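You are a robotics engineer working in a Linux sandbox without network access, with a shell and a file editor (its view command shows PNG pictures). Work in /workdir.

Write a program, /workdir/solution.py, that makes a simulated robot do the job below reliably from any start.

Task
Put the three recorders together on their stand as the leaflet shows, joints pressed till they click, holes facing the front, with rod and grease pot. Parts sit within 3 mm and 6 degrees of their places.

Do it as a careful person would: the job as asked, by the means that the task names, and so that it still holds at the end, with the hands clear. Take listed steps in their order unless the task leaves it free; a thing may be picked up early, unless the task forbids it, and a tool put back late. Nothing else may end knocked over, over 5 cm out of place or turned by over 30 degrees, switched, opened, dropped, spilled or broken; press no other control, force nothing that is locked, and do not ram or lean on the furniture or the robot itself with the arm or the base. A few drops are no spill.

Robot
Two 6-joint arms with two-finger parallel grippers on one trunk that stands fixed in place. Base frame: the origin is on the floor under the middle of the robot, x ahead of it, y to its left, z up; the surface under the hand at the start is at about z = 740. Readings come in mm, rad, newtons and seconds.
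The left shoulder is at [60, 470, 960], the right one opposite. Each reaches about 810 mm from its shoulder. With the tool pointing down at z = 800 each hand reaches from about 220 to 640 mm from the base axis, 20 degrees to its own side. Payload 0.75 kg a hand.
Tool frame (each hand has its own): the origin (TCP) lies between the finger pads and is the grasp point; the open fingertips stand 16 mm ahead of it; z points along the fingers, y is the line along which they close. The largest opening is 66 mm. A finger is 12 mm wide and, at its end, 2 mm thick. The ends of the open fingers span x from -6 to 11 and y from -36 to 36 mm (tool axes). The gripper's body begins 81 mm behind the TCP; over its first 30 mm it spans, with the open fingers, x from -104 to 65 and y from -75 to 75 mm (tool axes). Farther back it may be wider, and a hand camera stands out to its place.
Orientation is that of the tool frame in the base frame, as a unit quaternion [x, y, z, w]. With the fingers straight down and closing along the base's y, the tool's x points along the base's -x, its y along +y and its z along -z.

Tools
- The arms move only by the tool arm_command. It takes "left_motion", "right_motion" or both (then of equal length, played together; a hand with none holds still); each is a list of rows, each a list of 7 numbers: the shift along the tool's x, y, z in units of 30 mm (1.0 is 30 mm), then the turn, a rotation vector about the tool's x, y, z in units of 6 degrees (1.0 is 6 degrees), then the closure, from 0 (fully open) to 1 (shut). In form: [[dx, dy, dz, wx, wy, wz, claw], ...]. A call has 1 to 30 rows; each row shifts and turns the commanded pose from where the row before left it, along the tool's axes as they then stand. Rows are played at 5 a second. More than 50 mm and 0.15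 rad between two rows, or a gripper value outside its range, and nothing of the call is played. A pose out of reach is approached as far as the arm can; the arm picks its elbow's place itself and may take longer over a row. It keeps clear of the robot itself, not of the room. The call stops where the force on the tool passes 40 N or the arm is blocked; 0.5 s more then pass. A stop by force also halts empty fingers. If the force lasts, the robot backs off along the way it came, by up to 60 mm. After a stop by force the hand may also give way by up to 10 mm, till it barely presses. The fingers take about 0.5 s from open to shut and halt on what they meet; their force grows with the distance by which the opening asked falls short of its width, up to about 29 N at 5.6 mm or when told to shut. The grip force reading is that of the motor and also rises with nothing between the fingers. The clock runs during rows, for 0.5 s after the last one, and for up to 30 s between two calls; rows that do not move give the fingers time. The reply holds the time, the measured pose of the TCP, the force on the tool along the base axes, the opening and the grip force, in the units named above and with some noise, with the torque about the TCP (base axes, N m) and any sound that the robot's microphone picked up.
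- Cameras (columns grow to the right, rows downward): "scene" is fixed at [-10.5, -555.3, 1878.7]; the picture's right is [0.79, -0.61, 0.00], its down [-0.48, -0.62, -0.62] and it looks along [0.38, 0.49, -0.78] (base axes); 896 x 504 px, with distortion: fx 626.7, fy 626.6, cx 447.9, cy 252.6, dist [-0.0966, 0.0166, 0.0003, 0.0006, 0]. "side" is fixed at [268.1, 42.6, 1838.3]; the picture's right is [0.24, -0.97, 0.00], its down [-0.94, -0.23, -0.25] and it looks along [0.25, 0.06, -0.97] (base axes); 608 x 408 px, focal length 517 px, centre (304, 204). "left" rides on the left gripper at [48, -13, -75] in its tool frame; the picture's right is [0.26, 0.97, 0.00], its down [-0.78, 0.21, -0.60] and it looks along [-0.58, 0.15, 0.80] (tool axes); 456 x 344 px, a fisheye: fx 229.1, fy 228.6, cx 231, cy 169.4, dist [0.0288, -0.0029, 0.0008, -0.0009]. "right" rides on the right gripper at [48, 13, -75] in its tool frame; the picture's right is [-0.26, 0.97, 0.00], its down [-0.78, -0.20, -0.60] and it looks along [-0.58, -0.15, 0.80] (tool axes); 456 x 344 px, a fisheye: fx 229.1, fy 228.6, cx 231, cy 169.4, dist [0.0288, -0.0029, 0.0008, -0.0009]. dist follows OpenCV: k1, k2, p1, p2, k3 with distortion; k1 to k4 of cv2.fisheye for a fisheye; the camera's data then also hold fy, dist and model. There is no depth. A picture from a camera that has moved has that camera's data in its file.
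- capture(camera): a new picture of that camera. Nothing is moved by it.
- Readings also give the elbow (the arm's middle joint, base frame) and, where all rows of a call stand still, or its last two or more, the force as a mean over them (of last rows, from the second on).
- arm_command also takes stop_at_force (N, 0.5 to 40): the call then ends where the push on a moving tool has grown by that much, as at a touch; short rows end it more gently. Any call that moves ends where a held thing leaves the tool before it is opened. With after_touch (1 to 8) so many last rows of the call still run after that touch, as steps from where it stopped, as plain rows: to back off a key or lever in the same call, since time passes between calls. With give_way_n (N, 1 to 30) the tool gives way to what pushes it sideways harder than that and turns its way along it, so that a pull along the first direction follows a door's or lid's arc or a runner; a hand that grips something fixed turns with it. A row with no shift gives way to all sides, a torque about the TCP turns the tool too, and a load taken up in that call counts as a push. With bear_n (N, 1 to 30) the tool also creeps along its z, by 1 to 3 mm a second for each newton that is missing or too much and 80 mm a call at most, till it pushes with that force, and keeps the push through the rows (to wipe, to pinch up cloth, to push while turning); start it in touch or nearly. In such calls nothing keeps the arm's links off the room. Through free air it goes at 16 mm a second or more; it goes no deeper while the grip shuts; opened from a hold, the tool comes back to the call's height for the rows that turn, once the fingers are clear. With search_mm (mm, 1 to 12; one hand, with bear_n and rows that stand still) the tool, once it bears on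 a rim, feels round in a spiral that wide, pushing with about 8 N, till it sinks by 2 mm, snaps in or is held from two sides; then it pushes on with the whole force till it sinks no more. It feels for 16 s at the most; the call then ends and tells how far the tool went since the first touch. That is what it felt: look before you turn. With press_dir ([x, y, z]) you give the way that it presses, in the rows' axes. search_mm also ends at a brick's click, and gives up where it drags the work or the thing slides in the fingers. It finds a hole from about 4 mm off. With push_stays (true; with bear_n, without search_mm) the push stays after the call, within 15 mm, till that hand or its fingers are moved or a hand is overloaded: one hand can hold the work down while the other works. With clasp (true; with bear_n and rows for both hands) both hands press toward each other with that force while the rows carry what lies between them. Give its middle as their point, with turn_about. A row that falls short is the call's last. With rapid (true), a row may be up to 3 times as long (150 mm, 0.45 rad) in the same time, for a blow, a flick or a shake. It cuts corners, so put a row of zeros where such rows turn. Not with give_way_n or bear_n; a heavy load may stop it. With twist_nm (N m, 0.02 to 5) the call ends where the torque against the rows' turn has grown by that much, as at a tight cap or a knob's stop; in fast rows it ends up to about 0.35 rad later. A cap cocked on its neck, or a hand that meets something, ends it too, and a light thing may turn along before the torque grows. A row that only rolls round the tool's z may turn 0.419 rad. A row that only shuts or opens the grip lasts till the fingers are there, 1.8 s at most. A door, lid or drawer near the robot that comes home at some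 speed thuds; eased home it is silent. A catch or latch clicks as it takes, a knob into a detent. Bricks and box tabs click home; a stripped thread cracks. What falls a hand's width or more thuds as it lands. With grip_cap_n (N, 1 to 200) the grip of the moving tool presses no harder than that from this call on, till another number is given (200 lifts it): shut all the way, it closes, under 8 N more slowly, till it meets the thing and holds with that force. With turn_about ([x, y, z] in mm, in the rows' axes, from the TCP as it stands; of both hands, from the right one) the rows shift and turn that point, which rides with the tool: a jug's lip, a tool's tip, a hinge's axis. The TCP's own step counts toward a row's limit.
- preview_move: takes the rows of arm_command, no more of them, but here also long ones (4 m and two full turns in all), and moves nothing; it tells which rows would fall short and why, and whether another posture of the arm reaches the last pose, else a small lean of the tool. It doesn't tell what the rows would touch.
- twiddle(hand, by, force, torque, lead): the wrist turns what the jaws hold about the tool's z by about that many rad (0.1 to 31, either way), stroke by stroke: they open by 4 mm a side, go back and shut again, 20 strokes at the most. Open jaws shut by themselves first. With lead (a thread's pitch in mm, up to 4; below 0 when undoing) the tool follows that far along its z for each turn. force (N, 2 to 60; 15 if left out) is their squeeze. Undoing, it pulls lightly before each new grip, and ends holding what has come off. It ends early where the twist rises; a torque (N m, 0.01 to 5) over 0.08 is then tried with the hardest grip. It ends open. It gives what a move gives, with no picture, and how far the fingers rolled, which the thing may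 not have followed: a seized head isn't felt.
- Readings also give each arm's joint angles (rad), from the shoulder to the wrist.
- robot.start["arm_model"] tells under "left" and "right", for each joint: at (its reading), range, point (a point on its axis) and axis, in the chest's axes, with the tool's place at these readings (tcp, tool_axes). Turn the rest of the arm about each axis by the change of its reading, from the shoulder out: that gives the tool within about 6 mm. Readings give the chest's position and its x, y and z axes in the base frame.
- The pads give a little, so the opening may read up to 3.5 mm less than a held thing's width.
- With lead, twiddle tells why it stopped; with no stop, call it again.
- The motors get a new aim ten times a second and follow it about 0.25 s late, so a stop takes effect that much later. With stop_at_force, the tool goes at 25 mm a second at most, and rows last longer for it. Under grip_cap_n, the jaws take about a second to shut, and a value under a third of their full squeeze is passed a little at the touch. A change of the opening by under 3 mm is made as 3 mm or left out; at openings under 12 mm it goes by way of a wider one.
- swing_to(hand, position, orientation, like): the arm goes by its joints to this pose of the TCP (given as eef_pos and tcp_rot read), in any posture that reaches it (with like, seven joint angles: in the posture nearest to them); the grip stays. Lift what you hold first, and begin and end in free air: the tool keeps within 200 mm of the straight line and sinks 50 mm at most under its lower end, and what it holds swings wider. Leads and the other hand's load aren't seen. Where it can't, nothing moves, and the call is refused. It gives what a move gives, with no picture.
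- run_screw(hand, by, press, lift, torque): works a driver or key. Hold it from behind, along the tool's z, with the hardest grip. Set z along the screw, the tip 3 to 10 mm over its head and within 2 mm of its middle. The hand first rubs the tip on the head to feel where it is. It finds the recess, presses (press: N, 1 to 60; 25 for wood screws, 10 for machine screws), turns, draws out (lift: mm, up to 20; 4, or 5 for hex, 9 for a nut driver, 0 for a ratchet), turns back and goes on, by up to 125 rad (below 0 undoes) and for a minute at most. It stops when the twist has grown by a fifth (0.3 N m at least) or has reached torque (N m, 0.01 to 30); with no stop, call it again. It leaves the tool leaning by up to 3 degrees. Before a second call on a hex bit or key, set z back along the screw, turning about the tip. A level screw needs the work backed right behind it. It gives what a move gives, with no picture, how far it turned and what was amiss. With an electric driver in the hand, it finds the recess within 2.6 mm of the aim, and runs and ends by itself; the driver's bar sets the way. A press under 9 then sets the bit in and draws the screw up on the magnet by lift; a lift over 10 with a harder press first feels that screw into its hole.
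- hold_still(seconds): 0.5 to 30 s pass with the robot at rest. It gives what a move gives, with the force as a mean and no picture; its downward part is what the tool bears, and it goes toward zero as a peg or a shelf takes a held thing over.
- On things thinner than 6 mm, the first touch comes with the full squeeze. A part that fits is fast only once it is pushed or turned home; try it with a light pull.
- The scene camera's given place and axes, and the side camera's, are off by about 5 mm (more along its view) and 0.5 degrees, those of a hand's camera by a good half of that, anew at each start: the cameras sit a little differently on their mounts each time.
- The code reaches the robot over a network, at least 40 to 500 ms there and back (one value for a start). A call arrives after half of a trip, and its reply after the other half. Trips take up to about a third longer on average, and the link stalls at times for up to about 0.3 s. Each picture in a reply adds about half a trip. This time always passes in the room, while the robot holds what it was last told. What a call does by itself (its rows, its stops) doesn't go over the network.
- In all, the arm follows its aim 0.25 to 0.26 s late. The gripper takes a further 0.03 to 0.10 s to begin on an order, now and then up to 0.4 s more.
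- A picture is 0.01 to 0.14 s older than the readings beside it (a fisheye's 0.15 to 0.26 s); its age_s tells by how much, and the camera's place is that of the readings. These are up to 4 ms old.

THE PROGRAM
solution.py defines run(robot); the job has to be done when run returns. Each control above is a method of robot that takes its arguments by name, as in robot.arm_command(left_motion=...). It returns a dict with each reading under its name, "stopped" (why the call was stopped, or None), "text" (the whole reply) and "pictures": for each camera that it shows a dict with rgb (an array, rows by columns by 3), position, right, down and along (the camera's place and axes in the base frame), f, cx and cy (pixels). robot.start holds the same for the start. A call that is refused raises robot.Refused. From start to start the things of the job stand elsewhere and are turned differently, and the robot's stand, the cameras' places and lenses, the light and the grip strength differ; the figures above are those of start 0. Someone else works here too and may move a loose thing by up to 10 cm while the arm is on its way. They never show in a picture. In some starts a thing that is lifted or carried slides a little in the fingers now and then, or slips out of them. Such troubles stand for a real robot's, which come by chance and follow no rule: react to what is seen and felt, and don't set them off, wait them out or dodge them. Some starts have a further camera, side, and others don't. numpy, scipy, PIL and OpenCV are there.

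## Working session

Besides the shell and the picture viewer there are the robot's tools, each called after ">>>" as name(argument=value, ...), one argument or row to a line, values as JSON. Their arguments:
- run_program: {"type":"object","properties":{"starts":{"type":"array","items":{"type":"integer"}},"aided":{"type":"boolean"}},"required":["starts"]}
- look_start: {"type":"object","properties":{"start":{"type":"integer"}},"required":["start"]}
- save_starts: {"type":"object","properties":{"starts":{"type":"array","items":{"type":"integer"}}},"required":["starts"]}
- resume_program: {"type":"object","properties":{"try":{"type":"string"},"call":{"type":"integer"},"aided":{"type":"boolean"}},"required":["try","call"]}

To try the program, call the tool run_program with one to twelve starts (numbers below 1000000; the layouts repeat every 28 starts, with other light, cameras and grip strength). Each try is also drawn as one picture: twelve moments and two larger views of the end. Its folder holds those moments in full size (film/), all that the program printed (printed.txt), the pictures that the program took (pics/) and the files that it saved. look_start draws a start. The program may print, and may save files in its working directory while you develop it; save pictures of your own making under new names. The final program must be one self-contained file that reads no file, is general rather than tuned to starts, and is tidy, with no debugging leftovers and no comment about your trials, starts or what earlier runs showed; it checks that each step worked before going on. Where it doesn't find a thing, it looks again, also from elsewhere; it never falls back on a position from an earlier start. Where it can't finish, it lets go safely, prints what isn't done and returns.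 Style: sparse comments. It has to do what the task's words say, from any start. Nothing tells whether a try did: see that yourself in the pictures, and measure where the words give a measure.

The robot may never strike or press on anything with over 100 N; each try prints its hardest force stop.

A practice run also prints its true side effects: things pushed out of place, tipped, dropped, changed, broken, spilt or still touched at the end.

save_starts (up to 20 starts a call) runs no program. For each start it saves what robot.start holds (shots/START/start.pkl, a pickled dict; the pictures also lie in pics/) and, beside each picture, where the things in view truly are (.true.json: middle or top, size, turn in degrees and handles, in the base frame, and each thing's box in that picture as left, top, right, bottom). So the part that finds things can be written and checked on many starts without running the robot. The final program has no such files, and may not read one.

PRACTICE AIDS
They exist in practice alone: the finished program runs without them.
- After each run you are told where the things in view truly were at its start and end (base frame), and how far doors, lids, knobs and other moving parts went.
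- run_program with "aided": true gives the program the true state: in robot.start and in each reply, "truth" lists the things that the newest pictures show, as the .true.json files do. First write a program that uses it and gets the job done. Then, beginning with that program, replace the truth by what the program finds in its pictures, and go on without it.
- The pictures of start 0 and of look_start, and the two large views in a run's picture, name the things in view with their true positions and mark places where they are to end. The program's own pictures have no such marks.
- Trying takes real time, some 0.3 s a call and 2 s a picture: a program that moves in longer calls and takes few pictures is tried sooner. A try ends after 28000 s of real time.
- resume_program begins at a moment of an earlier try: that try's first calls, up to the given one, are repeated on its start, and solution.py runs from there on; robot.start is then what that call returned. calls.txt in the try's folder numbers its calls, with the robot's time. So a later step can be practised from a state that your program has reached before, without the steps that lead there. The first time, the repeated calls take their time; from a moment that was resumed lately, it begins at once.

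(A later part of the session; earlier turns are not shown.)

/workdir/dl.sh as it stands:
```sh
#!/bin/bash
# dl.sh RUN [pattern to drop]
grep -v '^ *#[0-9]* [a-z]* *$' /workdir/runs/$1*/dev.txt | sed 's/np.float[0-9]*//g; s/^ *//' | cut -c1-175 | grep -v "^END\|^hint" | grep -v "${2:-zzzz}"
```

```bash
cd /workdir; ./dl.sh 024_start45 '^creep\|^locate' | grep -B12 -A14 "fingers missed" | cut -c1-150; ./dl.sh 024_start45 | grep "askew\|swivel\|turned"
```

```text
#479 right rod:68/1.0 [rod [ 0.9 -0.4  0.3] tilt 0.9/1 yaw 24.8/22.0]
doubt [0.45 0.81] roll 4.8
#485 right rod:70/0.9 [rod [ 0.7 -0.2 -0.2] tilt 0.4/1 yaw 24.8/22.0]
doubt [0.39 0.5 ] roll 4.8
entered 31.4 of 38.0 [-1.2  -1.38] [-0.6, 0.4, 1.0]
lowered 0.7 [0.3, 0.1, 1.8]
== checkpoint rod call 501 clock 973.2 cpu 101 [stand [-2.7  3.6  0. ] tilt 0.1/0 yaw 29.7/30.0] [rod [ 1.  -0.2 -0.8] tilt 0.4/0 yaw 25.2/22.0]
face black middle stand ('0.71', 'right')
marks black middle px 591/597 at -2 like 0.69 odds 1.00
askew black [0.37 1.5 ] 0.0 [(1.6), (0.9)]
ways l inf l 43.3 r inf r inf l 64.0 r inf
took black head left h 46 tilt -15 gap 22.8 of 19.7
!! the fingers missed the black head
ways l inf l 43.6 r inf r inf l 63.9 r inf
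took black head left h 11 tilt 15 gap 20.6 of 24.0
#531 left black head:179/0.8 [black head [-0.8  1.4  0.3] tilt 90.8/91 yaw -79.9/-86.0]
regrasp black head direct inf over inf
#535 left black head:170/0.7 [black head [-0.1 -0.1  0.6] tilt 29.1/29 yaw -146.0/-144.0]
#540 right black head:48/0.9 [black head [-0.2 -1.3  0.1] tilt 29.2/29 yaw -146.3/-144.0]
#543 right black head:52/0.9 [black head [-0.5 -1.3  0.2] tilt 29.4/29 yaw -146.4/-144.0]
took black head right h 73 tilt 15 gap 18.0 of 22.8
#554 left black head:116/0.7 [black head [ 0.2 -1.3  0.3] tilt 30.0/30 yaw -148.4/-144.0]
#555 right black head:88/0.8 [black head [-0.3 -1.4  0.9] tilt 30.2/30 yaw -148.3/-144.0]
regrasp black head direct inf over 1.4
#562 right black head:88/0.6 [black head [-0.2 -2.1  2.7] tilt 148.3/149 yaw -13.1/-129.0]
#567 left black head:98/0.9 [black head [ 0.3 -1.9  1.7] tilt 148.6/150 yaw -13.4/-129.0]
#570 left black head:115/0.9 [black head [ 0.3 -1.6  1.4] tilt 148.8/150 yaw -14.3/-129.0]
askew black [1.8] 0.0 [(1.0)]
askew cream [8.11] 0.0 [(0.9)]
askew brown [-0.12] 0.0 [(1.1)]
askew black [0.37 1.5 ] 0.0 [(1.6), (0.9)]
askew cream [8.7  7.99] 0.0 [(1.2), (0.8)]
askew brown [0.31 1.63] 0.0 [(1.4), (1.0)]
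askew black [0.94 2.02 1.13] 0.0 [(1.5), (0.9), (0.8)]
askew cream [8.22 7.44 9.77] 0.0 [(1.3), (0.7), (0.8)]
swivel cream middle by -8.6 cost 0.1
turned -8.6
askew cream [-0.12 -0.75  1.52] 0.0 [(1.1), (0.7), (1.1)]
askew brown [-0.3   1.03  0.56] 0.0 [(1.3), (0.8), (0.8)]
askew black [0.74 1.8  1.34] 0.0 [(1.4), (0.6), (0.7)]
askew cream [ 0.46 -0.1   2.92] 0.0 [(1.0), (0.6), (0.6)]
swivel cream middle by -1.4 cost 0.2
turned -1.3
askew cream [-0.96 -1.28  1.73] 0.0 [(1.0), (0.7), (1.0)]
askew brown [-0.47  1.36  1.64] 0.0 [(1.1), (0.7), (0.8)]
askew black [1.64 2.17 1.5 ] 0.0 [(1.1), (0.9), (1.2)]
askew cream [-0.76 -1.04  1.95] 0.0 [(1.2), (0.9), (1.1)]
askew brown [0.33 2.17 2.25] 0.0 [(1.1), (0.7), (0.9)]
```

```bash
cd /workdir && ls && wc -l src/*.py && ls runs 2>/dev/null | tail -20
```

```text
__pycache__
armfit.py
ba.pkl
ba.py
build.py
dl.sh
dump.py
ed.py
ev.py
feas.py
fr.py
hd.pkl
hd.py
hr.pkl
hr.py
mont.py
mv.py
o1.txt
o2.txt
off.py
old
pics
prof.py
rel.py
rolls.py
runs
shapes.py
shots
sim.py
simall.sh
solution.py
src
start0
stub.py
sw.py
t.py
t2.py
t3.py
unw.py
v
yw.py
   148 src/a_geom.py
    75 src/b_kin.py
   267 src/c_solid.py
   135 src/d_parts.py
   121 src/dev.py
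   265 src/e_world.py
   172 src/f_find.py
   135 src/g_room.py
   194 src/h_motion.py
   176 src/i_plan.py
   351 src/j_watch.py
   552 src/k_job.py
  2591 total
016_start0
016_start1
017_start1
017_start13
018_start13
019_start3
019_start4
020_start12
020_start17
020_start4
020_start5
021_start12
021_start21
021_start4
022_start21
022_start8
023_start30
024_start30
024_start34
024_start45
```

```bash
cd /workdir && cat src/k_job.py
```

```text
from j_watch import *

# ---------------------------------------------------------------- the job

SIZES = ("black", "cream", "brown")
JOINED = ("middle", "head")
FIRM = 33.0
ROUGHLY = 15 * DEG
UNREAD = 45.0
ORDER = [c + " foot" for c in SIZES] + ["pot"] + [c + " middle" for c in SIZES] + ["rod"] + [c + " head" for c in SIZES]


class Job(Watch):

    def __init__(self, robot):
        super().__init__(robot)
        self.grasps, self.tried, self.done, self.silent = {}, [], [], []
        self.facing, self.handicap = dict.fromkeys(SIZES, 0.0), 0.0

    def seat(self, thing):
        """What thing goes on, its place there, and how deep it enters."""
        stand = self.stand.pose
        if thing.kind == "foot":
            return self.stand, stand @ shift(PEGS[thing.colour][0], 0, STAND_TOP), PEGS[thing.colour][2] - STAND_TOP
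        if thing.kind == "pot":
            return self.stand, stand @ shift(*RING, STAND_TOP), 6.0
        if thing.kind == "rod":
            return self.stand, stand @ shift(*SOCKET, STAND_TOP), 38.0
        parts = self.built(thing.colour)[:JOINED.index(thing.kind) + 1]
        below, depth = parts[-1], (LOW_TENON if thing.kind == "middle" else TOP_TENON) * SCALES[thing.colour][0]
        return below, pose(stand[:3, :3] @ spin(2, self.askew(parts).mean()), apply(below.pose, EZ * (below.length - depth))), depth

    def placings(self, arm, thing):
        """The cost of setting thing on its seat with each of its grasps."""
        grasps = self.grasps[thing]
        _, place, depth = self.seat(thing)
        angles = (0, 5 * DEG, 10 * DEG) if thing.kind == "pot" else (0,)
        cost = np.min([berths(self.world, arm, thing, place @ turn(2, a), grasps, depth + 20)[0] for a in angles], 0) + grasps.cost
        if thing.kind == "head":
            return cost + UNREAD * hidden(self.world, arm, thing, grasps.poses)
        if thing.kind == "foot":
            return np.minimum(cost, grasps.any_way_round(cost) + 4)
        return cost if thing.colour in SIZES else grasps.any_way_round(cost)

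    def best(self, cost, n):
        order = np.argsort(cost + self.rng.uniform(0, 1.0, len(cost)))[:n]
        return order[np.isfinite(cost[order])]

    def exchange(self, thing, giver, holds, hold_cost, cost):
        """The best hand-over from one of holds to a grasp of the other hand: (cost, hold, grasp, postures)."""
        grasps = self.grasps[thing]
        i, j = (a.ravel() for a in np.meshgrid(self.best(hold_cost, 30), self.best(cost, 2400 // min(len(holds), 30))))
        if len(i):
            total = hold_cost[i] + cost[j] + crowding(holds[i], grasps.poses[j], grasps.opening)
            for k in self.best(total, 8):
                extra, q = meeting(self.world, thing, {giver.name: holds[i[k]], self.other(giver).name: grasps.poses[j[k]]}, self.rng)
                if q:
                    return total[k] + extra, i[k], j[k], q
        return np.inf, None, None, None

    def choose_pick(self, thing):
        """The best way to pick up thing, for setting it on its seat or passing it on: arm, grasp, and posture before it."""
        grasps, ways, picks, postures = self.grasps[thing], [], {}, {}
        placing = {arm: self.placings(arm, thing) for arm in self.arms.values()}
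        for arm in self.arms.values():
            cost, postures[arm] = berths(self.world, arm, thing, thing.pose, grasps)
            cost = cost + self.rng.uniform(0, 0.3, len(cost)) + [self.tried.count((thing, arm, *kind)) for kind in zip(grasps.height, grasps.tilt)]
            direct, picks[arm] = cost + placing[arm], cost + grasps.cost
            ways += [(direct.min(), arm, direct.argmin()), (picks[arm].min() + 40, arm, picks[arm].argmin())]
        for arm, cost in picks.items():
            if thing.stands and thing.pose[2, 2] > 0.9:
                for k in self.best(np.where(cost == grasps.any_way_round(cost), cost, np.inf), 12):
                    if min(way[0] for way in ways) > cost[k] + 7:
                        ways.append((cost[k] + 5 + self.stopover(arm, thing, grasps.poses[k])[0], arm, k))
            elif min(way[0] for way in ways) > 5:
                total, k, _, _ = self.exchange(thing, arm, grasps.poses, cost, placing[self.other(arm)])
                ways.append((total + 4, arm, k))
        trace("ways", *[f"{w[1].name[0]} {w[0]:.1f}" for w in ways])
        cost, arm, k = min(ways, key=lambda way: way[0])
        if not np.isfinite(cost):
            raise Trouble(f"no hand can reach the {thing.name}")
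        self.tried.append((thing, arm, grasps.height[k], grasps.tilt[k]))
        return arm, k, postures[arm][0, k]

    def hold(self, arm, thing):
        """Note that thing now sits between the arm's fingers."""
        L = inv(arm.pose) @ thing.pose
        axis = L[:3, 2]
        pinch = L[:3, 3] - axis * (L[:3, 3] @ axis) if abs(axis[2]) < 0.9 else L[:3, 3] - axis * L[2, 3] / axis[2]
        R = rot(np.cross(axis, unit(axis * (1, 0, 1))))
        roll = self.world.doubt(thing, arm, thing.pose)[5, 5]
        self.world.put(thing, arm, pose(R, pinch * (1, 0, 1) - R @ pinch) @ L, np.r_[np.zeros(5), np.sqrt(roll)])
        arm.load, arm.span, self.handicap = thing, arm.gap, 0.0
        self.unsettle(thing, 1.0)

    def close_in(self, arm, thing, grasps, k, before):
        """Bring the open fingers round thing, and shut them."""
        expected = thing.pose
        self.go(arm, before)
        self.grip(arm, grasps.opening)
        for back in (BACK_OFF - 8, 0):
            self.look(arm.name)
            change = gap_between(expected, thing.pose) / spread(15, 20) if thing.known else np.ones(6)
            if np.abs(change).max() >= 1 or thing.doubted or thing.parent and thing.parent.solids and thing.parent.doubted:
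                raise Trouble(f"the {thing.name} is not where it was")
            T = thing.pose @ grasps.poses[k]
            if back:
                self.settle(arm, T @ shift(z=-back), within=1.5, tries=2)
        if self.glide(arm, T, 0.4):
            self.glide(arm, arm.pose @ shift(z=-BACK_OFF))
            raise Trouble(f"the hand met something at the {thing.name}")
        self.settle(arm, T)
        self.grip(arm, 0)
        width = girth(thing, grasps.height[k])
        trace("took", thing.name, arm.name, "h %.0f tilt %.0f gap %.1f of %.1f" % (grasps.height[k], grasps.tilt[k], arm.gap, width))
        if not max(width - 7, 0.25 * width) < arm.gap < width + 3:
            self.let_go(arm, thing)
            self.world.loosen(thing, spread(3, 1))
            raise Trouble(f"the fingers missed the {thing.name}")

    def let_go(self, arm, thing):
        arm.load = None
        self.grip(arm, self.grasps[thing].opening)
        self.glide(arm, arm.pose @ shift(z=-BACK_OFF), 0.5)
        self.grip(arm, OPENING)

    def pick(self, thing):
        if thing.parent is None and thing.home is None or thing.fallen:
            self.overlook(thing.middle)
            self.review()
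            if thing.colour in SIZES and thing.pose[2, 2] > 0.9:
                self.gauge(thing, 3 * DEG)
        self.review()
        self.world.loosen(thing, spread(0.5, 0.2))
        self.grasps[thing] = Grasps(thing)
        arm, k, before = self.choose_pick(thing)
        self.close_in(arm, thing, self.grasps[thing], k, before)
        thing.home = thing.pose
        self.hold(arm, thing)
        self.glide(arm, moved(arm.pose, EZ * 45), 0.4)
        self.look(arm.name)

    def hand_over(self, thing, k, q):
        giver = thing.parent
        taker = self.other(giver)
        self.go(giver, q[giver.name][0])
        self.unsettle(thing, 1.0)
        self.look(giver.name)
        self.close_in(taker, thing, self.grasps[thing], k, q[taker.name][1])
        self.hold(taker, thing)
        self.let_go(giver, thing)
        self.look(giver.name)
        self.look(taker.name)

    def drop_offs(self, arm, thing, G, places, rise=45):
        """The cost of setting a thing, held by the grasp G, at each of the places, and the postures above them."""
        cost, q = berths(self.world, arm, thing, places, self.grasps[thing], rise, G[None])
        return cost, q[-1]

    def approach(self, thing):
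        """The best way to set thing on its seat from the present grasp: cost, turn about the seat and posture above it."""
        _, place, depth = self.seat(thing)
        angles = wrap(np.arange(1 if thing.kind in JOINED else 72) * 5 * DEG)
        cost, above = self.drop_offs(thing.parent, thing, inv(thing.local), place @ turn(2, angles), depth + 14)
        if thing.kind == "foot":
            cost = cost + 3 * (angles != 0) + np.abs(angles) / 2
        k = cost.argmin()
        return cost[k], turn(2, angles[k]), above[k]

    def regrasp(self, thing, urge):
        """Pass thing to the other hand, over the table if it can stand, unless its grasp will do. Returns whether it was passed."""
        giver, direct = thing.parent, self.approach(thing)[0] + self.handicap
        if direct < 7 + urge:
            return False
        if thing.stands:
            cost, place, above = self.stopover(giver, thing, inv(thing.local))
            trace("relay", thing.name, "direct %.1f over %.1f" % (direct, cost))
            if np.isfinite(direct) and direct < cost + 2 + urge:
                return False
            if np.isfinite(cost):
                self.set_down(thing, place, above)
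                return True
        cost, _, k, q = self.exchange(thing, giver, inv(thing.local)[None], np.zeros(1), self.placings(self.other(giver), thing))
        trace("regrasp", thing.name, "direct %.1f over %.1f" % (direct, cost))
        if direct < min(cost, 25) + 4 + urge:
            return False
        if q is None:
            k, q = self.detour(thing)
        if q is None:
            self.put_back(thing)
        else:
            self.hand_over(thing, k, q)
        return True

    def detour(self, thing):
        """A hand-over after which the giver can take thing back by a better grasp: the grasp and the postures."""
        grasps, giver, held = self.grasps[thing], thing.parent, inv(thing.local)[None]
        placing = self.placings(giver, thing)
        cost = grasps.cost + crowding(np.repeat(held, len(placing), 0), grasps.poses, grasps.opening)
        back, some = self.best(placing, 20), self.best(cost + self.rng.uniform(0, 4, len(cost)), 400)
        if not (len(back) and len(some)):
            return None, None
        i, j = (a.ravel() for a in np.meshgrid(back, some))
        onward = np.full(len(cost), np.inf)
        onward[some] = (placing[i] + 2 * crowding(grasps.poses[i], grasps.poses[j], grasps.opening)).reshape(len(some), -1).min(1)
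        for _ in range(8):
            _, _, k, q = self.exchange(thing, giver, held, np.zeros(1), grasps.cost + onward)
            if q is None or self.exchange(thing, self.other(giver), grasps.poses[k][None], np.zeros(1), placing)[3]:
                return k, q
            onward[k] = np.inf
        return None, None

    def free_places(self, arm, thing, G, resting):
        """Places for a thing to rest on the table like this: costs, places and postures above them."""
        x, y, yaw, roll = self.rng.uniform((290, -400, -np.pi, -np.pi), (680, 600, np.pi, np.pi), (3000, 4)).T
        places = flat(x, y, TABLE_Z, yaw) @ resting @ turn(2, roll)
        free = clearance(places, load_balls(thing, np.eye(4)), Room(self.world, arm, alone=True).scene, floor=False)
        places, free = places[free > 20], free[free > 20]
        cost, above = self.drop_offs(arm, thing, G, places)
        return cost + 3 * short_of(free, FAR, 20), places, above

    def stopover(self, arm, thing, G):
        """Where to stand a thing so that a hand can take it on by a better grasp: cost, place and posture above it."""
        (cost, places, above), ways = self.free_places(arm, thing, G, np.eye(4)), []
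        for taker in self.arms.values():
            onward = self.placings(taker, thing)
            reach = np.linalg.norm(places[:, :3, 3] - taker.chain.base[:3, 3], axis=1)
            for k in self.best(cost + np.maximum(reach - 620, 0) / 15, 10) if np.isfinite(onward.min()) else ():
                ways.append((cost[k] + (berths(self.world, taker, thing, places[k], self.grasps[thing])[0] + onward).min(), k))
        total, k = min(ways, default=(np.inf, None))
        return (total, places[k], above[k]) if ways else (total, None, None)

    def put_back(self, thing):
        """Put a held thing where it came from, or else on a free spot of the table."""
        arm, G = thing.parent, inv(thing.local)
        cost, above = self.drop_offs(arm, thing, G, thing.home[None])
        ways = [(cost, thing.home[None], above)]
        lying = [shift(0, -thing.length / 2, z) @ LYING for z in (thing.radius, 15, 20) if z >= thing.radius]
        for resting in [np.eye(4)] * thing.stands + lying + [np.eye(4)] * (thing.kind == "head"):
            ways.append(self.free_places(arm, thing, G, resting))
        for cost, places, above in ways:
            for k in self.best(cost, 1):
                thing.fallen = True
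                return self.set_down(thing, places[k], above[k])
        raise Trouble(f"no place to put down the {thing.name}")

    def set_down(self, thing, place, above):
        arm = thing.parent
        self.go(arm, above)
        self.unsettle(thing, 1.0)
        self.look(arm.name)
        self.glide(arm, moved(place, 6 * EZ) @ inv(thing.local), 0.3)
        self.settle(arm, moved(place, 3 * EZ) @ inv(thing.local), within=1.5, tries=2)
        self.glide(arm, moved(place, -1 * EZ) @ inv(thing.local), 0.15)
        doubt = spread((2, 2, 0.1), (0.1, 0.1, 5)) if place[2, 2] > 0.99 else spread(3, 3)
        self.world.put(thing, None, pose(place[:3, :3], (*thing.pose[:2, 3], place[2, 3])), doubt)
        self.let_go(arm, thing)
        self.look(arm.name)

    def observe(self, thing, base, point):
        """Have the free hand look at point, where thing is about to meet base."""
        arm = self.other(thing.parent)
        prior = self.world.doubt(thing, base, pose(p=point))[:2, :2]
        cost, q, C = viewpoints(self.world, arm, point, (110, 330), (5, 45), 22, self.rng, 2000, above=(0, 22))
        if not len(q):
            return
        sight = point - C[:, :3, 3]
        distance = np.linalg.norm(sight, axis=1)
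        across = unit(np.cross(sight, EZ))[:, :2] / (0.15 + distance / 500)[:, None]
        left = np.trace(np.linalg.inv(np.linalg.inv(prior) + across[:, :, None] * across[:, None]), axis1=1, axis2=2)
        score = 6 * np.sqrt(left / np.trace(prior)) + 0.3 * cost + distance / 150 + 0.3 * np.abs(q - arm.q).max(1)
        points = point + np.array([(x, y, z) for x, y in ((6, 0), (-6, 0), (0, 6), (0, -6)) for z in (-30, -12, 10, 25, 50)])
        order = np.argsort(score)[:40]
        score = [score[k] - 5 * in_sight(self.world, arm, q[k], points, thing.radius + 12).mean() for k in order]
        self.peek([(arm, q[k]) for k in order[np.argsort(score)]])

    def line_up(self, thing):
        """Bring thing just above its seat. Returns its place."""
        arm, expected = thing.parent, self.stand.pose
        _, around, above = self.approach(thing)

        def check():
            if self.stand.doubted or np.abs(gap_between(expected, self.stand.pose) / spread(8, 5)).max() > 1:
                raise Trouble("the stand is not where it was")

        self.go(arm, above)
        self.unsettle(thing, 1.5)
        self.world.loosen(self.seat(thing)[0], spread((0.3, 0.3, 0), 0))
        self.look(arm.name)
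        check()
        if thing.kind in JOINED or thing.kind == "foot" and thing.belief is None and around[0, 0] == 1:
            self.gauge(thing, 1.4 * DEG)
            for enough in (1.7, 2.5, 2.5) if thing.kind in JOINED else ():
                if self.roll_doubt(thing) > enough * DEG:
                    self.show(thing)
                    if self.roll_doubt(thing) > 3 * DEG and not self.handicap:
                        self.handicap = UNREAD
                        raise Trouble(f"the front of the {thing.name} can't be seen in this grasp")
                    self.go(arm, above)
                    self.unsettle(thing, 1.5, roll=0.3)
                    self.look(arm.name)
            check()
            if thing.belief is not None or abs(yaw_of(inv(self.seat(thing)[1]) @ thing.pose)) > 25 * DEG:
                raise Trouble(f"the {thing.name} faces another way")
        roll_doubt = self.roll_doubt(thing)
        for k in range(5):
            base, place, depth = self.seat(thing)
            self.settle(arm, place @ around @ shift(z=depth + 10) @ inv(thing.local), thing.local[:3, 3], within=2.5)
            mouth = apply(place, EZ * (depth + 3))
            doubt = np.sqrt(np.linalg.eigvalsh(self.world.doubt(thing, base, pose(p=mouth))[:2, :2]))
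            trace("doubt", doubt, "roll %.1f" % (self.roll_doubt(thing) / DEG))
            if k and doubt[1] < 0.5 or k == 4:
                break
            self.observe(thing, base, mouth)
            check()
            if thing.kind in JOINED and self.roll_doubt(thing) > roll_doubt + 1.5 * DEG:
                raise Trouble(f"the {thing.name} slid in the fingers")
        return place @ around

    def insert(self, thing):
        arm, place = thing.parent, self.line_up(thing)
        depth = self.seat(thing)[2]

        def at(z):
            return place @ shift(z=z) @ inv(thing.local)

        def height():
            return apply(inv(place), thing.pose[:3, 3])[2]

        self.heard.clear()
        for k in range(16):
            x, y, z = apply(inv(place), thing.pose[:3, 3])
            trace("creep %.1f %.1f %.1f" % (x, y, z - depth), self.reply[arm.name + "_force"])
            lower = z - 3
            if z < depth + 4.5:
                if np.hypot(x, y) < 0.5 + 0.04 * k:
                    break
                lower = z - 0.7 if z > depth + 1.8 else depth + 7
            self.play(arm, self.postures(arm, at(lower)[None])[1:])
        self.glide(arm, at(max(depth - 6, 0)), 0.15)
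        trace("entered %.1f of %.1f" % (height(), depth), apply(inv(place), thing.pose[:3, 3])[:2], self.reply[arm.name + "_force"])
        if thing.kind in JOINED:
            if depth > 13 and height() < depth - 3:
                self.glide(arm, at(5), 0.15)
            entered = self.press(arm, at(0), 2.5, depth - 3) > 12 and height() < depth - 3 or self.clicked
        else:
            if height() > depth - 3:
                self.bear(arm, at(height()), 3)
            if height() < depth - 3:
                self.glide(arm, at(-0.5), 0.25)
                for _ in range(2):
                    if height() > 1.0:
                        self.bear(arm, at(height() - 1), 2)
            trace("lowered %.1f" % height(), self.reply[arm.name + "_force"])
            entered = height() < 3
        self.relax(arm)
        entered |= height() < 1.5
        if not entered:
            self.glide(arm, moved(arm.pose, EZ * (depth + 14 - height())), 0.25)
            self.unsettle(thing, 2.0)
            raise Trouble(f"the {thing.name} did not go in")
        self.seated(thing, self.clicked or thing.kind not in JOINED)
        self.let_go(arm, thing)
        self.look(arm.name)

    @property
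    def clicked(self):
        return "snap" in str(self.heard)

    def press(self, arm, T, give, rim=np.inf):
        """Push ever harder towards the tool pose T, until a click, a firm stop or a slide past T. Returns the greatest force."""
        hardest = 0.0
        for k in range(18):
            above = arm.pose[2, 3] - T[2, 3]
            if self.clicked or hardest > FIRM or above < -give or k > 3 and above > rim:
                break
            self.bear(arm, moved(T, EZ * above), 3)
            hardest = max(hardest, self.reply.get(arm.name + "_mean force", EZ)[2])
        trace("pressed", k, self.heard, hardest, "%.1f" % above)
        return hardest

    def seated(self, thing, home):
        base, place, _ = self.seat(thing)
        roll = np.sqrt(self.world.doubt(thing, self.stand, thing.pose)[5, 5] + (2 * DEG) ** 2)
        local = flat(*apply(inv(base.pose), place[:3, 3] + EZ * (0 if home else 3)), yaw_of(inv(base.pose) @ thing.pose))
        doubt = spread((0.6, 0.6, 0.2) if base is self.stand else 0.2, 0.3) if home else spread((0.4, 0.4, 1), 2)
        self.world.put(thing, base, local, np.r_[doubt[:5], roll])
        self.world.loosen(self.stand, spread((0.3, 0.3, 0), (0, 0, 0.1)))
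        if base is not self.stand:
            self.world.loosen(self.things[thing.colour + " foot"], spread((0.5, 0.5, 0), (0.3, 0.3, 2)))
        if home:
            self.done.append(thing)

    def choose_turn(self, parts, choices, by):
        """The best way for a free hand to take one of the choices (part: grasps) and turn it: cost, arm, part, grasp, posture."""
        ways = []
        for arm in self.free_arms():
            for part, grasps in choices.items():
                cost, q = turnings(self.world, arm, parts, part, grasps, by)
                ways += [(cost[k], arm, part, k, q[k]) for k in self.best(cost, 1)]
        if not ways:
            return np.inf, None, None, None, None
        return min(ways, key=lambda way: way[0])

    def drive_home(self, thing):
        """Take a joint that has not clicked yet above a shoulder, where the fingers can't slide far, and press again."""
        spots = [(thing.length - 2, 0)] if thing.kind == "middle" else [(s * thing.length, c) for s, c in ((0.33, 0), (0.22, 1), (0.91, 2))]
        grasps = Grasps(thing, spots)
        _, arm, _, k, before = self.choose_turn(self.built(thing.colour), {thing: grasps}, 0)
        if arm is None:
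            raise Trouble(f"no hand can press the {thing.name}")
        self.heard.clear()
        self.close_in(arm, thing, grasps, k, before)
        place = self.seat(thing)[1]
        try:
            firm = self.press(arm, place @ turn(2, yaw_of(inv(place) @ thing.pose)) @ grasps.poses[k], 14) > FIRM
            if firm and not self.clicked:
                self.silent.append(thing)
            self.seated(thing, self.clicked or self.silent.count(thing) > 1)
            self.relax(arm)
        finally:
            self.let_go(arm, thing)
        self.look(arm.name)

    def swivel(self, parts, by):
        """Turn what stands on a peg, as far towards by as a hand can in one go."""
        for by in [by / n for n in (1, 2, 4) if n == 1 or abs(by / n) > 10 * DEG]:
            cost, arm, part, k, q = self.choose_turn(parts, {part: self.grasps[part] for part in parts}, by)
            if cost < 9:
                break
        trace("swivel", part and part.name, "by %.1f cost %.1f" % (by / DEG, cost))
        if arm is None:
            raise Trouble(f"no hand can turn the {parts[0].name}")
        self.close_in(arm, part, self.grasps[part], k, q)
        before, axis = arm.pose, pose(p=parts[0].pose[:3, 3])
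        poses = axis @ turn(2, np.linspace(0, by, int(abs(by) / 0.05) + 2)) @ inv(axis) @ before
        try:
            self.follow(arm, self.postures(arm, poses), 0.4)
            self.settle(arm, poses[-1], within=0.5, tries=2)
        finally:
            turned = yaw_of(arm.pose @ inv(before))
            trace("turned %.1f" % (turned / DEG))
            parts[0].local = parts[0].local @ turn(2, turned)
            self.world.loosen(parts[0], spread((0.6, 0.6, 0), (0.1, 0.1, 6 if len(parts) == 1 else 1.5)))
            self.let_go(arm, part)
        self.look(arm.name)

    def askew(self, parts):
        """How far each of a recorder's parts is turned from the front."""
        return yaw_of(inv(self.stand.pose) @ parts[0].pose) + np.array([yaw_of(inv(parts[0].pose) @ part.pose) for part in parts])

    def plain_side(self, parts):
        """The turn that brings a recorder's holes to where a camera can get close to them, as near the front as may be."""
        liking = 1 / (1 + (wrap(ROLLS + self.askew(parts)[-1]) / (100 * DEG)) ** 2)
        views = self.sights(parts[-1], liking, np.pi)
        return views[0][3] if views and abs(views[0][3]) > 20 * DEG else 60 * DEG

    def trim(self, colour):
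        """Turn a whole recorder until its holes face the front, an unfinished one until they are read. Returns whether it was turned."""
        parts = self.built(colour)
        self.world.loosen(parts[0], spread((0.3, 0.3, 0), (0, 0, 8)))
        for k in range(12):
            try:
                self.review()
                for part in sorted(parts, key=lambda part: part.kind != "middle"):
                    self.gauge(part, (1.2 if part is parts[-1] else 1.6) * DEG)
                off = self.askew(parts)
                trace("askew", colour, off / DEG, self.facing[colour] / DEG, [round(self.roll_doubt(p) / DEG, 1) for p in parts])
                if self.roll_doubt(parts[-1]) > (2.2 + 0.2 * k) * DEG:
                    by = self.plain_side(parts)
                    self.facing[colour] = off[-1] + by
                elif len(parts) < 3:
                    by = wrap(self.facing[colour] - off[-1])
                    if abs(by) < ROUGHLY:
                        return k > 0
                else:
                    by = -(off.max() + off.min()) / 2
                    if abs(by) < min(1.2 + 0.2 * k, 2) * DEG or np.abs(off).max() < 2.8 * DEG:
                        return k > 0
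                self.swivel(parts, by)
            except Trouble as trouble:
                print(trouble)
        return True

    def install(self, thing):
        for attempt in range(12):
            try:
                self.review()
                if thing.within(self.stand):
                    self.drive_home(thing)
                else:
                    if thing.parent not in self.arms.values():
                        self.pick(thing)
                    if not self.regrasp(thing, 2 * attempt):
                        self.insert(thing)
            except Trouble as trouble:
                print(trouble)
            if thing in self.done:
                return
        raise Trouble(f"gave up on the {thing.name}")

    def assemble(self):
        for name in ORDER:
            thing = self.things[name]
            if thing not in self.done:
                if thing.kind in JOINED:
                    self.trim(thing.colour)
                self.install(thing)
                if thing.kind in ("foot", "head") and (thing.belief is not None or abs(self.askew([thing])[0]) > ROUGHLY):
                    self.trim(thing.colour)
                self.checkpoint(name)
        for _ in range(3):
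            if not any([self.trim(colour) for colour in SIZES]):
                break

    def withdraw(self):
        """Put down what the hands still hold, and take them clear."""
        for arm in self.arms.values():
            try:
                if arm.load is not None:
                    self.put_back(arm.load)
            except Trouble as trouble:
                print(trouble)
        for arm in list(self.arms.values()) * 2:
            try:
                self.park(arm)
            except Trouble as trouble:
                print(trouble)

    def report(self):
        left = [name for name in ORDER if self.things[name] not in self.done]
        crooked = [t.name for t in self.done if t.colour in SIZES and (t.belief is not None or abs(self.askew([t])[0]) > 6 * DEG)]
        silent = [t.name for t in self.done if self.silent.count(t) > 1]
        if silent:
            print("Pressed firmly, but no click heard:", ", ".join(silent))
        if left:
            print("Not in place:", ", ".join(left))
        if crooked:
            print("Holes not facing the front:", ", ".join(crooked))
        if not (left or crooked or silent):
            print("All three recorders, the rod and the pot are in place.")


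def run(robot):
    job = Job(robot)
    try:
        job.survey()
        job.assemble()
    except Trouble as trouble:
        print(trouble)
    job.withdraw()
    job.report()
```

```bash
cd /workdir && cat src/j_watch.py
```

```text
from i_plan import *

# ---------------------------------------------------------------- looking

BOARDS = ("leaflet", "long rest", "short rest", "stand")
LYING = pose(spin(0, -np.pi / 2))
ANY_ROLL = np.full(len(ROLLS), 1 / len(ROLLS))
SPOTS = ((480, 500), (480, -300), (480, 100), (380, 330), (380, -130), (620, 480), (620, -280), (400, 650), (400, -470), (650, 100))


def reading_distance(thing):
    return 125 if thing.kind == "head" else 125 * SCALES[thing.colour][0] + 25


class Watch(Driver):
    """Finds the things and keeps track of them."""

    def __init__(self, robot):
        super().__init__(robot)
        self.things, self.arms = self.world.things, self.world.arms
        self.stand = self.things["stand"]
        self.fixed = sorted(set(self.world.cameras) - set(HANDS))
        self.view = None

    def other(self, arm):
        return next(a for a in self.arms.values() if a is not arm)

    def free_arms(self):
        return [arm for arm in self.arms.values() if arm.load is None]

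    def built(self, colour):
        return [thing for thing in self.things.values() if thing.colour == colour and thing.within(self.stand)]

    def missing(self):
        return [t for t in sorted(self.things.values(), key=lambda t: -t.reach) if t.local is None]

    def park(self, arm):
        side = np.sign(arm.chain.base[1, 3])
        goal = arm.nominal.inverse(tool_pose((190, side * 250, 1090), -EZ, -heading(-side * 0.9)))[0]
        if np.abs(arm.q - goal).max() > 0.15:
            self.travel(arm, goal)

    def go(self, arm, goal):
        """Travel, after getting the other arm out of the way if need be."""
        other, path = self.other(arm), None
        if other.load is None:
            direct = np.linspace(arm.q, goal, 12)
            if (Room(self.world, arm).clear(direct) < np.minimum(30, Room(self.world, arm, alone=True).clear(direct)))[1:].any():
                self.park(other)
            path = Room(self.world, arm).route(arm.q, goal, self.rng)
            if path is None:
                self.park(other)
        self.travel(arm, goal, path)

    def peek(self, views):
        """Look from the first of these (arm, posture) that there is a way to. Returns its arm."""
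        for arm, q in views[:3]:
            try:
                self.go(arm, q)
            except NoWay:
                continue
            self.look(arm.name)
            return arm
        return None

    def candidates(self, survey, area):
        """Likely poses of a thing on the table, each with its score and doubt."""
        thing, found = survey.thing, []
        yaws = np.arange(-120, -59, 10) if thing.name == "leaflet" else np.arange(0, 360, 15)
        ways = [(np.eye(4), yaws if thing.name in BOARDS else [0], spread((6, 6, 0.05), (0.02, 0.02, 3)))] if thing.stands else []
        if thing.fallen:
            ways += [(shift(0, -thing.length / 2, z) @ LYING, yaws, spread((6, 6, 2), (8, 0.1, 5))) for z in (0.9 * thing.radius, CRADLE_Z)]
        for resting, yaws, doubt in ways:
            A = adjoint(inv(resting))
            for score, (x, y, yaw) in survey.search(resting, np.array(yaws) * DEG, area):
                T = flat(x, y, TABLE_Z, yaw) @ resting
                raised = np.r_[unit(apply(inv(T), survey.eye) - thing.centre), 0, 0, 0] * 12 * thing.fallen
                found.append((score, T, A @ np.diag(doubt ** 2) @ A.T + np.outer(raised, raised)))
        found.sort(key=lambda f: -f[0])
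        return [f for f in found[:3] if f[0] > max(0.15, found[0][0] - 0.15)]

    def locate(self, view, thing, area=None):
        """Search a picture for a thing on the table, and put it there if its edges bear that out."""
        world, survey = self.world, Survey(self.world, view, thing)
        area = area or (((720, 960), (-150, 450)) if thing.name == "leaflet" else ((270, 800), (-540, 740)))
        found = self.candidates(survey, area)
        if found and thing.local is None:
            thing.last = found[0][1][:3, 3]
        if view.camera in self.fixed and thing.name not in BOARDS and not thing.known:
            trace("hint", view.camera, thing.name, [(round(f[0], 2), f[1][:2, 3]) for f in found])
            return False
        if thing is self.stand:
            found = [(score, T @ turn(2, a), doubt) for score, T, doubt in found[:2] for a in (0, np.pi)]
        before = thing.parent, thing.local, world.P.copy()
        rating, least = (survey.rating(thing.pose), np.prod(world.rehearse(view, thing))) if thing.known else (-1, 0)
        best = None
        for score, T, doubt in found:
            world.put(thing, None, T, doubt)
            count, share = world.rehearse(view, thing)
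            trace("locate", view.camera, thing.name, "%.2f" % score, T[:2, 3], "%.0f" % (yaw_of(T) / DEG), count, "%.2f" % share, "was %.2f %.0f" % (rating, least))
            enough = 0.7 if thing.name == "leaflet" else 0.9
            if score > rating + 0.15 and score + share > enough and share >= 0.35 and count >= 12 and count * share > least:
                best, least = (T, doubt), count * share
        thing.parent, thing.local, world.P = before
        if best is None:
            return False
        world.put(thing, None, *best)
        world.fit(view, {t for t in world.placed() if t.within(thing)})
        thing.doubted = False
        if thing.colour in SCALES:
            thing.belief = ANY_ROLL
        return True

    def face_round(self, view):
        """The stand's board looks the same from both ends: let its pegs decide."""
        borne = []
        for _ in range(2):
            self.stand.local = self.stand.local @ turn(2, np.pi)
            borne.append(self.world.rehearse(view, self.stand))
        if np.prod(borne[0]) > np.prod(borne[1]) + 6 and borne[0][1] > 0.5:
            trace("FLIP", borne)
            self.world.put(self.stand, None, self.stand.local @ turn(2, np.pi), spread((4, 4, 0.05), (0.02, 0.02, 2)))
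            self.world.fit(view, {self.stand})

    def look(self, camera):
        """Take a picture and learn from it."""
        self.view = view = self.capture(camera)
        held = {arm.load: arm.load.local for arm in self.arms.values() if arm.load is not None}
        report = self.world.fit(view)
        for thing, (count, share) in list(report.items()):
            if share >= 0.35 and count >= 25:
                thing.doubted = False
            elif count >= 25 and thing.known and thing.name != "leaflet" and (thing is self.stand or not thing.within(self.stand)):
                report[thing] = self.refit(view, thing)
                if report[thing][1] < 0.35 and not any(thing.within(arm) for arm in self.arms.values()):
                    self.recheck(view, thing, share)
        for thing, before in held.items():
            slide = np.abs(gap_between(inv(before), inv(thing.local)) / spread(1, 1)).max()
            self.world.loosen(thing, spread(0, (0, 0, 0.5 * max(slide - 2.5, 0))))
        for thing, (count, share) in report.items():
            if share >= 0.35 and count >= 12 and thing.known and camera in HANDS and thing.colour in SCALES:
                self.read_marks(view, thing)

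    def refit(self, view, thing):
        """A thing's edges weren't found: see whether it has slid a little."""
        before = self.world.P.copy()
        if thing.parent in self.arms.values():
            self.unsettle(thing, 5)
        else:
            self.world.loosen(thing, spread((2.5, 2.5, 0), (0, 0, 1)) if thing.pose[2, 2] > 0.9 else spread((0.7, 0.7, 3), 0.5))
        count, share = self.world.fit(view, {thing}, 0.55).get(thing, (0, 0))
        if share < 0.55:
            self.world.P = before
        return count, share * (share >= 0.55)

    def recheck(self, view, thing, share):
        """A loose thing's edges weren't found nearby either: see whether it has been moved."""
        rating = Survey(self.world, view, thing).rating(thing.pose)
        trace("recheck", thing.name, round(rating, 2))
        x, y, _ = thing.middle
        if thing.parent is None and rating < 0.35:
            thing.doubted |= rating < 0.1 and share < 0.22
            self.locate(view, thing, ((x - 125, x + 125), (y - 125, y + 125)))
        elif rating < -0.3 and not thing.parent.doubted:
            thing.doubted = True

    def unsettle(self, thing, by, roll=2.0):
        """Allow for a held thing having slid in the fingers."""
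        A = adjoint(inv(thing.local))
        self.world.loosen(thing, A @ np.diag((by * spread((1.0, 0.2, 1.0), (0.4, 1.2, 0.4))) ** 2) @ A.T)
        self.world.loosen(thing, spread(0, (0, 0, roll * by)))

    def read_marks(self, view, thing):
        """Learn from a joint's holes which way it faces. thing.belief holds the odds until they are first found."""
        camera = self.world.cameras[view.camera]
        likeness, pixels = match_marks(view, camera.pose, self.world.scene(view.camera), thing)
        evidence = np.clip(25 * (likeness - 0.5), -3 * np.minimum(pixels / 180, 1) ** 2, 12) * np.minimum(pixels / 100, 1)
        if thing.belief is None and thing.within(self.stand) and evidence[np.abs(ROLLS) < 25 * DEG].max() < -1:
            thing.misses += 1
            trace("MISS", thing.name, thing.misses)
            if thing.misses > 1 and len(self.built(thing.colour)) == 1:
                thing.belief = ANY_ROLL
            elif thing.misses > 1 and thing.kind != "foot":
                self.world.loosen(self.things[thing.colour + " foot"], spread(0, (0, 0, 20)))
        if thing.belief is None:
            width = np.sqrt(self.world.doubt(thing, camera, thing.pose)[5, 5]) + 1.5 * DEG
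            odds = np.exp(evidence) * (np.exp(-0.5 * (ROLLS / width) ** 2) + 0.03 * np.exp(-np.abs(ROLLS) / (6 * DEG)))
        else:
            odds = thing.belief = thing.belief * np.exp(evidence) / (thing.belief @ np.exp(evidence))
        around = (odds.argmax() + np.arange(-3, 4)) % len(ROLLS)
        k = around[likeness[around].argmax()]
        beside = [k - 1, k, (k + 1) % len(ROLLS)]
        a, b, c = likeness[beside]
        if thing.name == getattr(self, "focus", None):
            trace("marks", thing.name, "px %.0f/%.0f at %.0f like %.2f odds %.2f" % (pixels[k], pixels.max(), ROLLS[k] / DEG, b, odds[around].sum() / odds.sum()))
        if evidence[k] < 3 or odds[around].sum() < 0.95 * odds.sum() or pixels[beside].min() < 0.5 * pixels[k] or b < max(a, c):
            return
        roll = ROLLS[k] + (a - c) / (a - 2 * b + c - 1e-9) * DEG
        if thing.belief is not None:
            self.world.reframe(thing, roll)
            self.world.loosen(thing, spread(0, (0, 0, 10)))
            thing.belief, roll = None, 0.0
        thing.misses = 0
        x, y, _ = apply(inv(thing.pose), camera.pose[:3, 3])
        askance = (np.arctan2(x, -y) / (20 * DEG)) ** 2 + (10 * max(0.9 - b, 0)) ** 2 if thing.kind == "head" else 0
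        self.world.learn_roll(thing, camera, roll, np.sqrt(0.5 + 225 / pixels[k] + askance) * DEG)

    def sights(self, thing, belief, scope):
        """Close views of an upright joint, best first, given the odds of its rolls: (gain, arm, posture, roll that faces it)."""
        near, views = reading_distance(thing), []
        sides = yaw_of(thing.pose) - np.pi / 2 + np.array((-scope, scope))
        for arm in self.free_arms():
            point = apply(thing.pose, EZ * self.rng.choice([z for z, _, _ in marks(thing.colour, thing.kind)[-3:]]))
            cost, q, C = viewpoints(self.world, arm, point, (0.75 * near, 1.55 * near), (0, 50), 12, self.rng, 6000, sides, (-15, 30), 42)
            x, y, z = apply(inv(thing.pose), C[:, :3, 3] - point + thing.pose[:3, 3]).T
            side, distance = np.arctan2(x, -y), np.linalg.norm((x, y, z), axis=0)
            covered = belief / (1 + (wrap(ROLLS - side[:, None]) / ((28 if thing.kind == "head" else 36) * DEG)) ** 4)
            sharp = np.minimum(near / distance, 1.15) ** 2 * np.hypot(x, y) / distance / (1 + 0.03 * cost + 0.03 * np.abs(q - arm.q).max(1))
            for k in np.argsort(-covered.sum(1) * sharp)[:40]:
                roll = side[k] + covered[k] @ wrap(ROLLS - side[k]) / covered[k].sum()
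                shown = in_sight(self.world, arm, q[k], apply(thing.pose, mark_points(thing, roll)), 5).reshape(6, -1).all(0).mean()
                views.append((covered[k].sum() * sharp[k] * np.sqrt(shown), arm, q[k], side[k]))
        return sorted(views, key=lambda view: -view[0])

    def face(self, thing):
        """Look closely at the side of an upright joint where its holes most likely are. False if no such view is to be had."""
        views = self.sights(thing, np.abs(ROLLS) < DEG, 0.9) if thing.belief is None else self.sights(thing, thing.belief, np.pi)
        trace("face", thing.name, "held" if thing.parent in self.arms.values() else "stand" if thing.within(self.stand) else "table", *[("%.2f" % v[0], v[1].name) for v in views[:1]])
        least = 0.07 if thing.belief is not None else 0.35 if thing.parent in self.arms.values() or thing.kind == "foot" else 0.12
        self.focus = thing.name
        arm = self.peek([(arm, q) for gain, arm, q, _ in views if gain > least])
        self.focus = None
        return arm is not None

    def show(self, thing):
        """Hold a joint up to the other hand's camera, in free air, to see which way it faces."""
        holder, n = thing.parent, 500
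        arm, held = self.other(holder), inv(thing.local)
        scene = [(solids, inv(thing.pose) @ T) for solids, T in holder.scene()[:3]] + [(thing.solids, np.eye(4))]
        for _ in range(4):
            points = mark_points(thing, 0)
            side, rise, around, distance = self.rng.uniform((-0.8, -0.8, -np.pi, 0.8), (0.8, 0.8, np.pi, 1.4), (n, 4)).T
            facing = spin(2, side - np.pi / 2) @ spin(1, -np.pi / 2 - rise) @ spin(2, around)
            eyes = points[:, 2].mean() * EZ - facing[:, :, 2] * distance[:, None] * reading_distance(thing)
            G = pose(facing, eyes) @ turn(0, -12 * DEG) @ inv(self.world.cameras[arm.name].local)
            gain = (clearance(G, hand_balls(OPENING), scene, floor=False) > 15) * np.cos(side) * np.cos(rise) / distance ** 2
            for k in np.flatnonzero(gain):
                gain[k] *= (cast(scene, eyes[k], unit(points - eyes[k]))[0] > np.linalg.norm(points - eyes[k], axis=1) - 5).reshape(6, -1).all(0).mean()
            for k in np.argsort(-gain)[:8]:
                q = meeting(self.world, thing, {holder.name: held, arm.name: G[k]}, self.rng)[1] if gain[k] else None
                if q:
                    trace("show", thing.name, "%.2f" % gain[k], np.round([side[k] / DEG, rise[k] / DEG]))
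                    self.go(holder, q[holder.name][0])
                    self.go(arm, q[arm.name][0])
                    self.unsettle(thing, 0.7)
                    self.look(holder.name)
                    self.focus = thing.name
                    self.look(arm.name)
                    self.focus = None
                    break
            self.gauge(thing, 1.4 * DEG)
            if self.roll_doubt(thing) < 1.7 * DEG:
                break

    def roll_doubt(self, thing):
        return np.inf if thing.belief is not None else np.sqrt(self.world.doubt(thing, self.stand, thing.pose)[5, 5])

    def gauge(self, thing, within):
        """Look until it is known which way a joint faces; failing that, take the likeliest way."""
        for k in range(7):
            if not thing.known or self.roll_doubt(thing) < within or k >= 3 and thing.belief is None or not self.face(thing):
                break
        if thing.known and thing.belief is not None:
            k = np.argmax(1 / (1 + (wrap(ROLLS - ROLLS[:, None]) / (40 * DEG)) ** 2) @ thing.belief)
            self.world.reframe(thing, ROLLS[k])
            thing.belief = np.roll(thing.belief, len(ROLLS) // 2 - k)

    def scan(self, things):
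        for thing in things:
            if thing.local is None:
                self.locate(self.view, thing)

    def overlook(self, point):
        """Look down on a point of the table with a hand's camera. Returns whether that could be done."""
        for arm in sorted(self.arms.values(), key=lambda a: np.linalg.norm(a.chain.base[:3, 3] - point) + 1e3 * (a.load is not None)):
            cost, q, _ = viewpoints(self.world, arm, np.r_[point[:2], TABLE_Z], (250, 380), (45, 88), 32, self.rng, 600, above=(14, 22))
            if self.peek([(arm, q[k]) for k in np.argsort(cost + 0.4 * np.abs(q - arm.q).max(1) + self.rng.uniform(0, 1, len(q)))]):
                return True
        return False

    def find(self, things):
        """Look for things until all are found: where a picture last hinted at them, and all over the table."""
        for k, spot in enumerate(SPOTS * 2):
            lost = [t for t in things if t.local is None]
            if not lost:
                return
            if k % len(SPOTS) == 0 and any(t.last is None or k for t in lost):
                for camera in self.fixed:
                    self.look(camera)
                    self.scan(lost)
            for thing in lost:
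                if thing.local is None and thing.last is not None:
                    hint, thing.last = thing.last, None
                    if self.overlook(hint):
                        self.scan(lost)
            if any(t.local is None for t in lost) and self.overlook(np.r_[spot, TABLE_Z]):
                self.scan(lost)
        lost = [t.name for t in things if t.local is None]
        if lost:
            raise Trouble("not found: " + ", ".join(lost))

    def review(self):
        """Make sure of every thing that is missing or that a picture has cast doubt on."""
        for thing in sorted(self.world.placed(), key=lambda t: -t.reach):
            for _ in range(2):
                if thing.doubted and thing.known:
                    self.overlook(thing.middle)
            if thing.doubted and thing.known:
                trace("LOST", thing.name)
                thing.last, thing.fallen = thing.middle, thing.name not in BOARDS
                thing.parent, thing.local, thing.doubted = None, None, False
        self.find(self.missing())

    def calibrate(self, arm, boards, distances, elevations):
        """Look at the boards from the postures that tell most about the arm's errors."""
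        world, camera = self.world, self.world.cameras[arm.name]
        for thing in boards:
            cost, q, C = viewpoints(world, arm, thing.middle, distances, elevations, 32, self.rng, 400)
            gain = []
            for posture, eye in zip(q, C):
                J = np.zeros((6, world.n))
                J[:, arm.at.start:arm.at.start + 12] = np.c_[arm.chain.jacobian(posture, np.zeros(3)), adjoint(arm.chain.base)]
                J[:, camera.at] = adjoint(eye)
                A = adjoint(pose(p=-thing.middle)) @ (J - thing.jacobian(world.n)) / spread(0.5, 0.15)[:, None]
                gain.append(np.linalg.slogdet(np.eye(6) + A @ world.P @ A.T)[1])
            if self.peek([(arm, q[k]) for k in np.argsort(cost - gain + 0.4 * np.abs(q - arm.q).max(1))]) and thing is self.stand:
                self.face_round(self.view)

    def survey(self):
        for arm in self.arms.values():
            self.park(arm)
        for camera in self.fixed:
            self.look(camera)
            self.scan(self.missing())
        self.find([self.things[name] for name in BOARDS])
        rests = {arm: self.things["short rest" if hand == "left" else "long rest"] for hand, arm in self.arms.items()}
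        for arm, rest in rests.items():
            self.calibrate(arm, [rest, self.stand], (270, 330), (55, 88))
        self.review()
        for arm, rest in rests.items():
            self.calibrate(arm, [rest, self.stand, self.stand], (180, 260), (35, 88))
```

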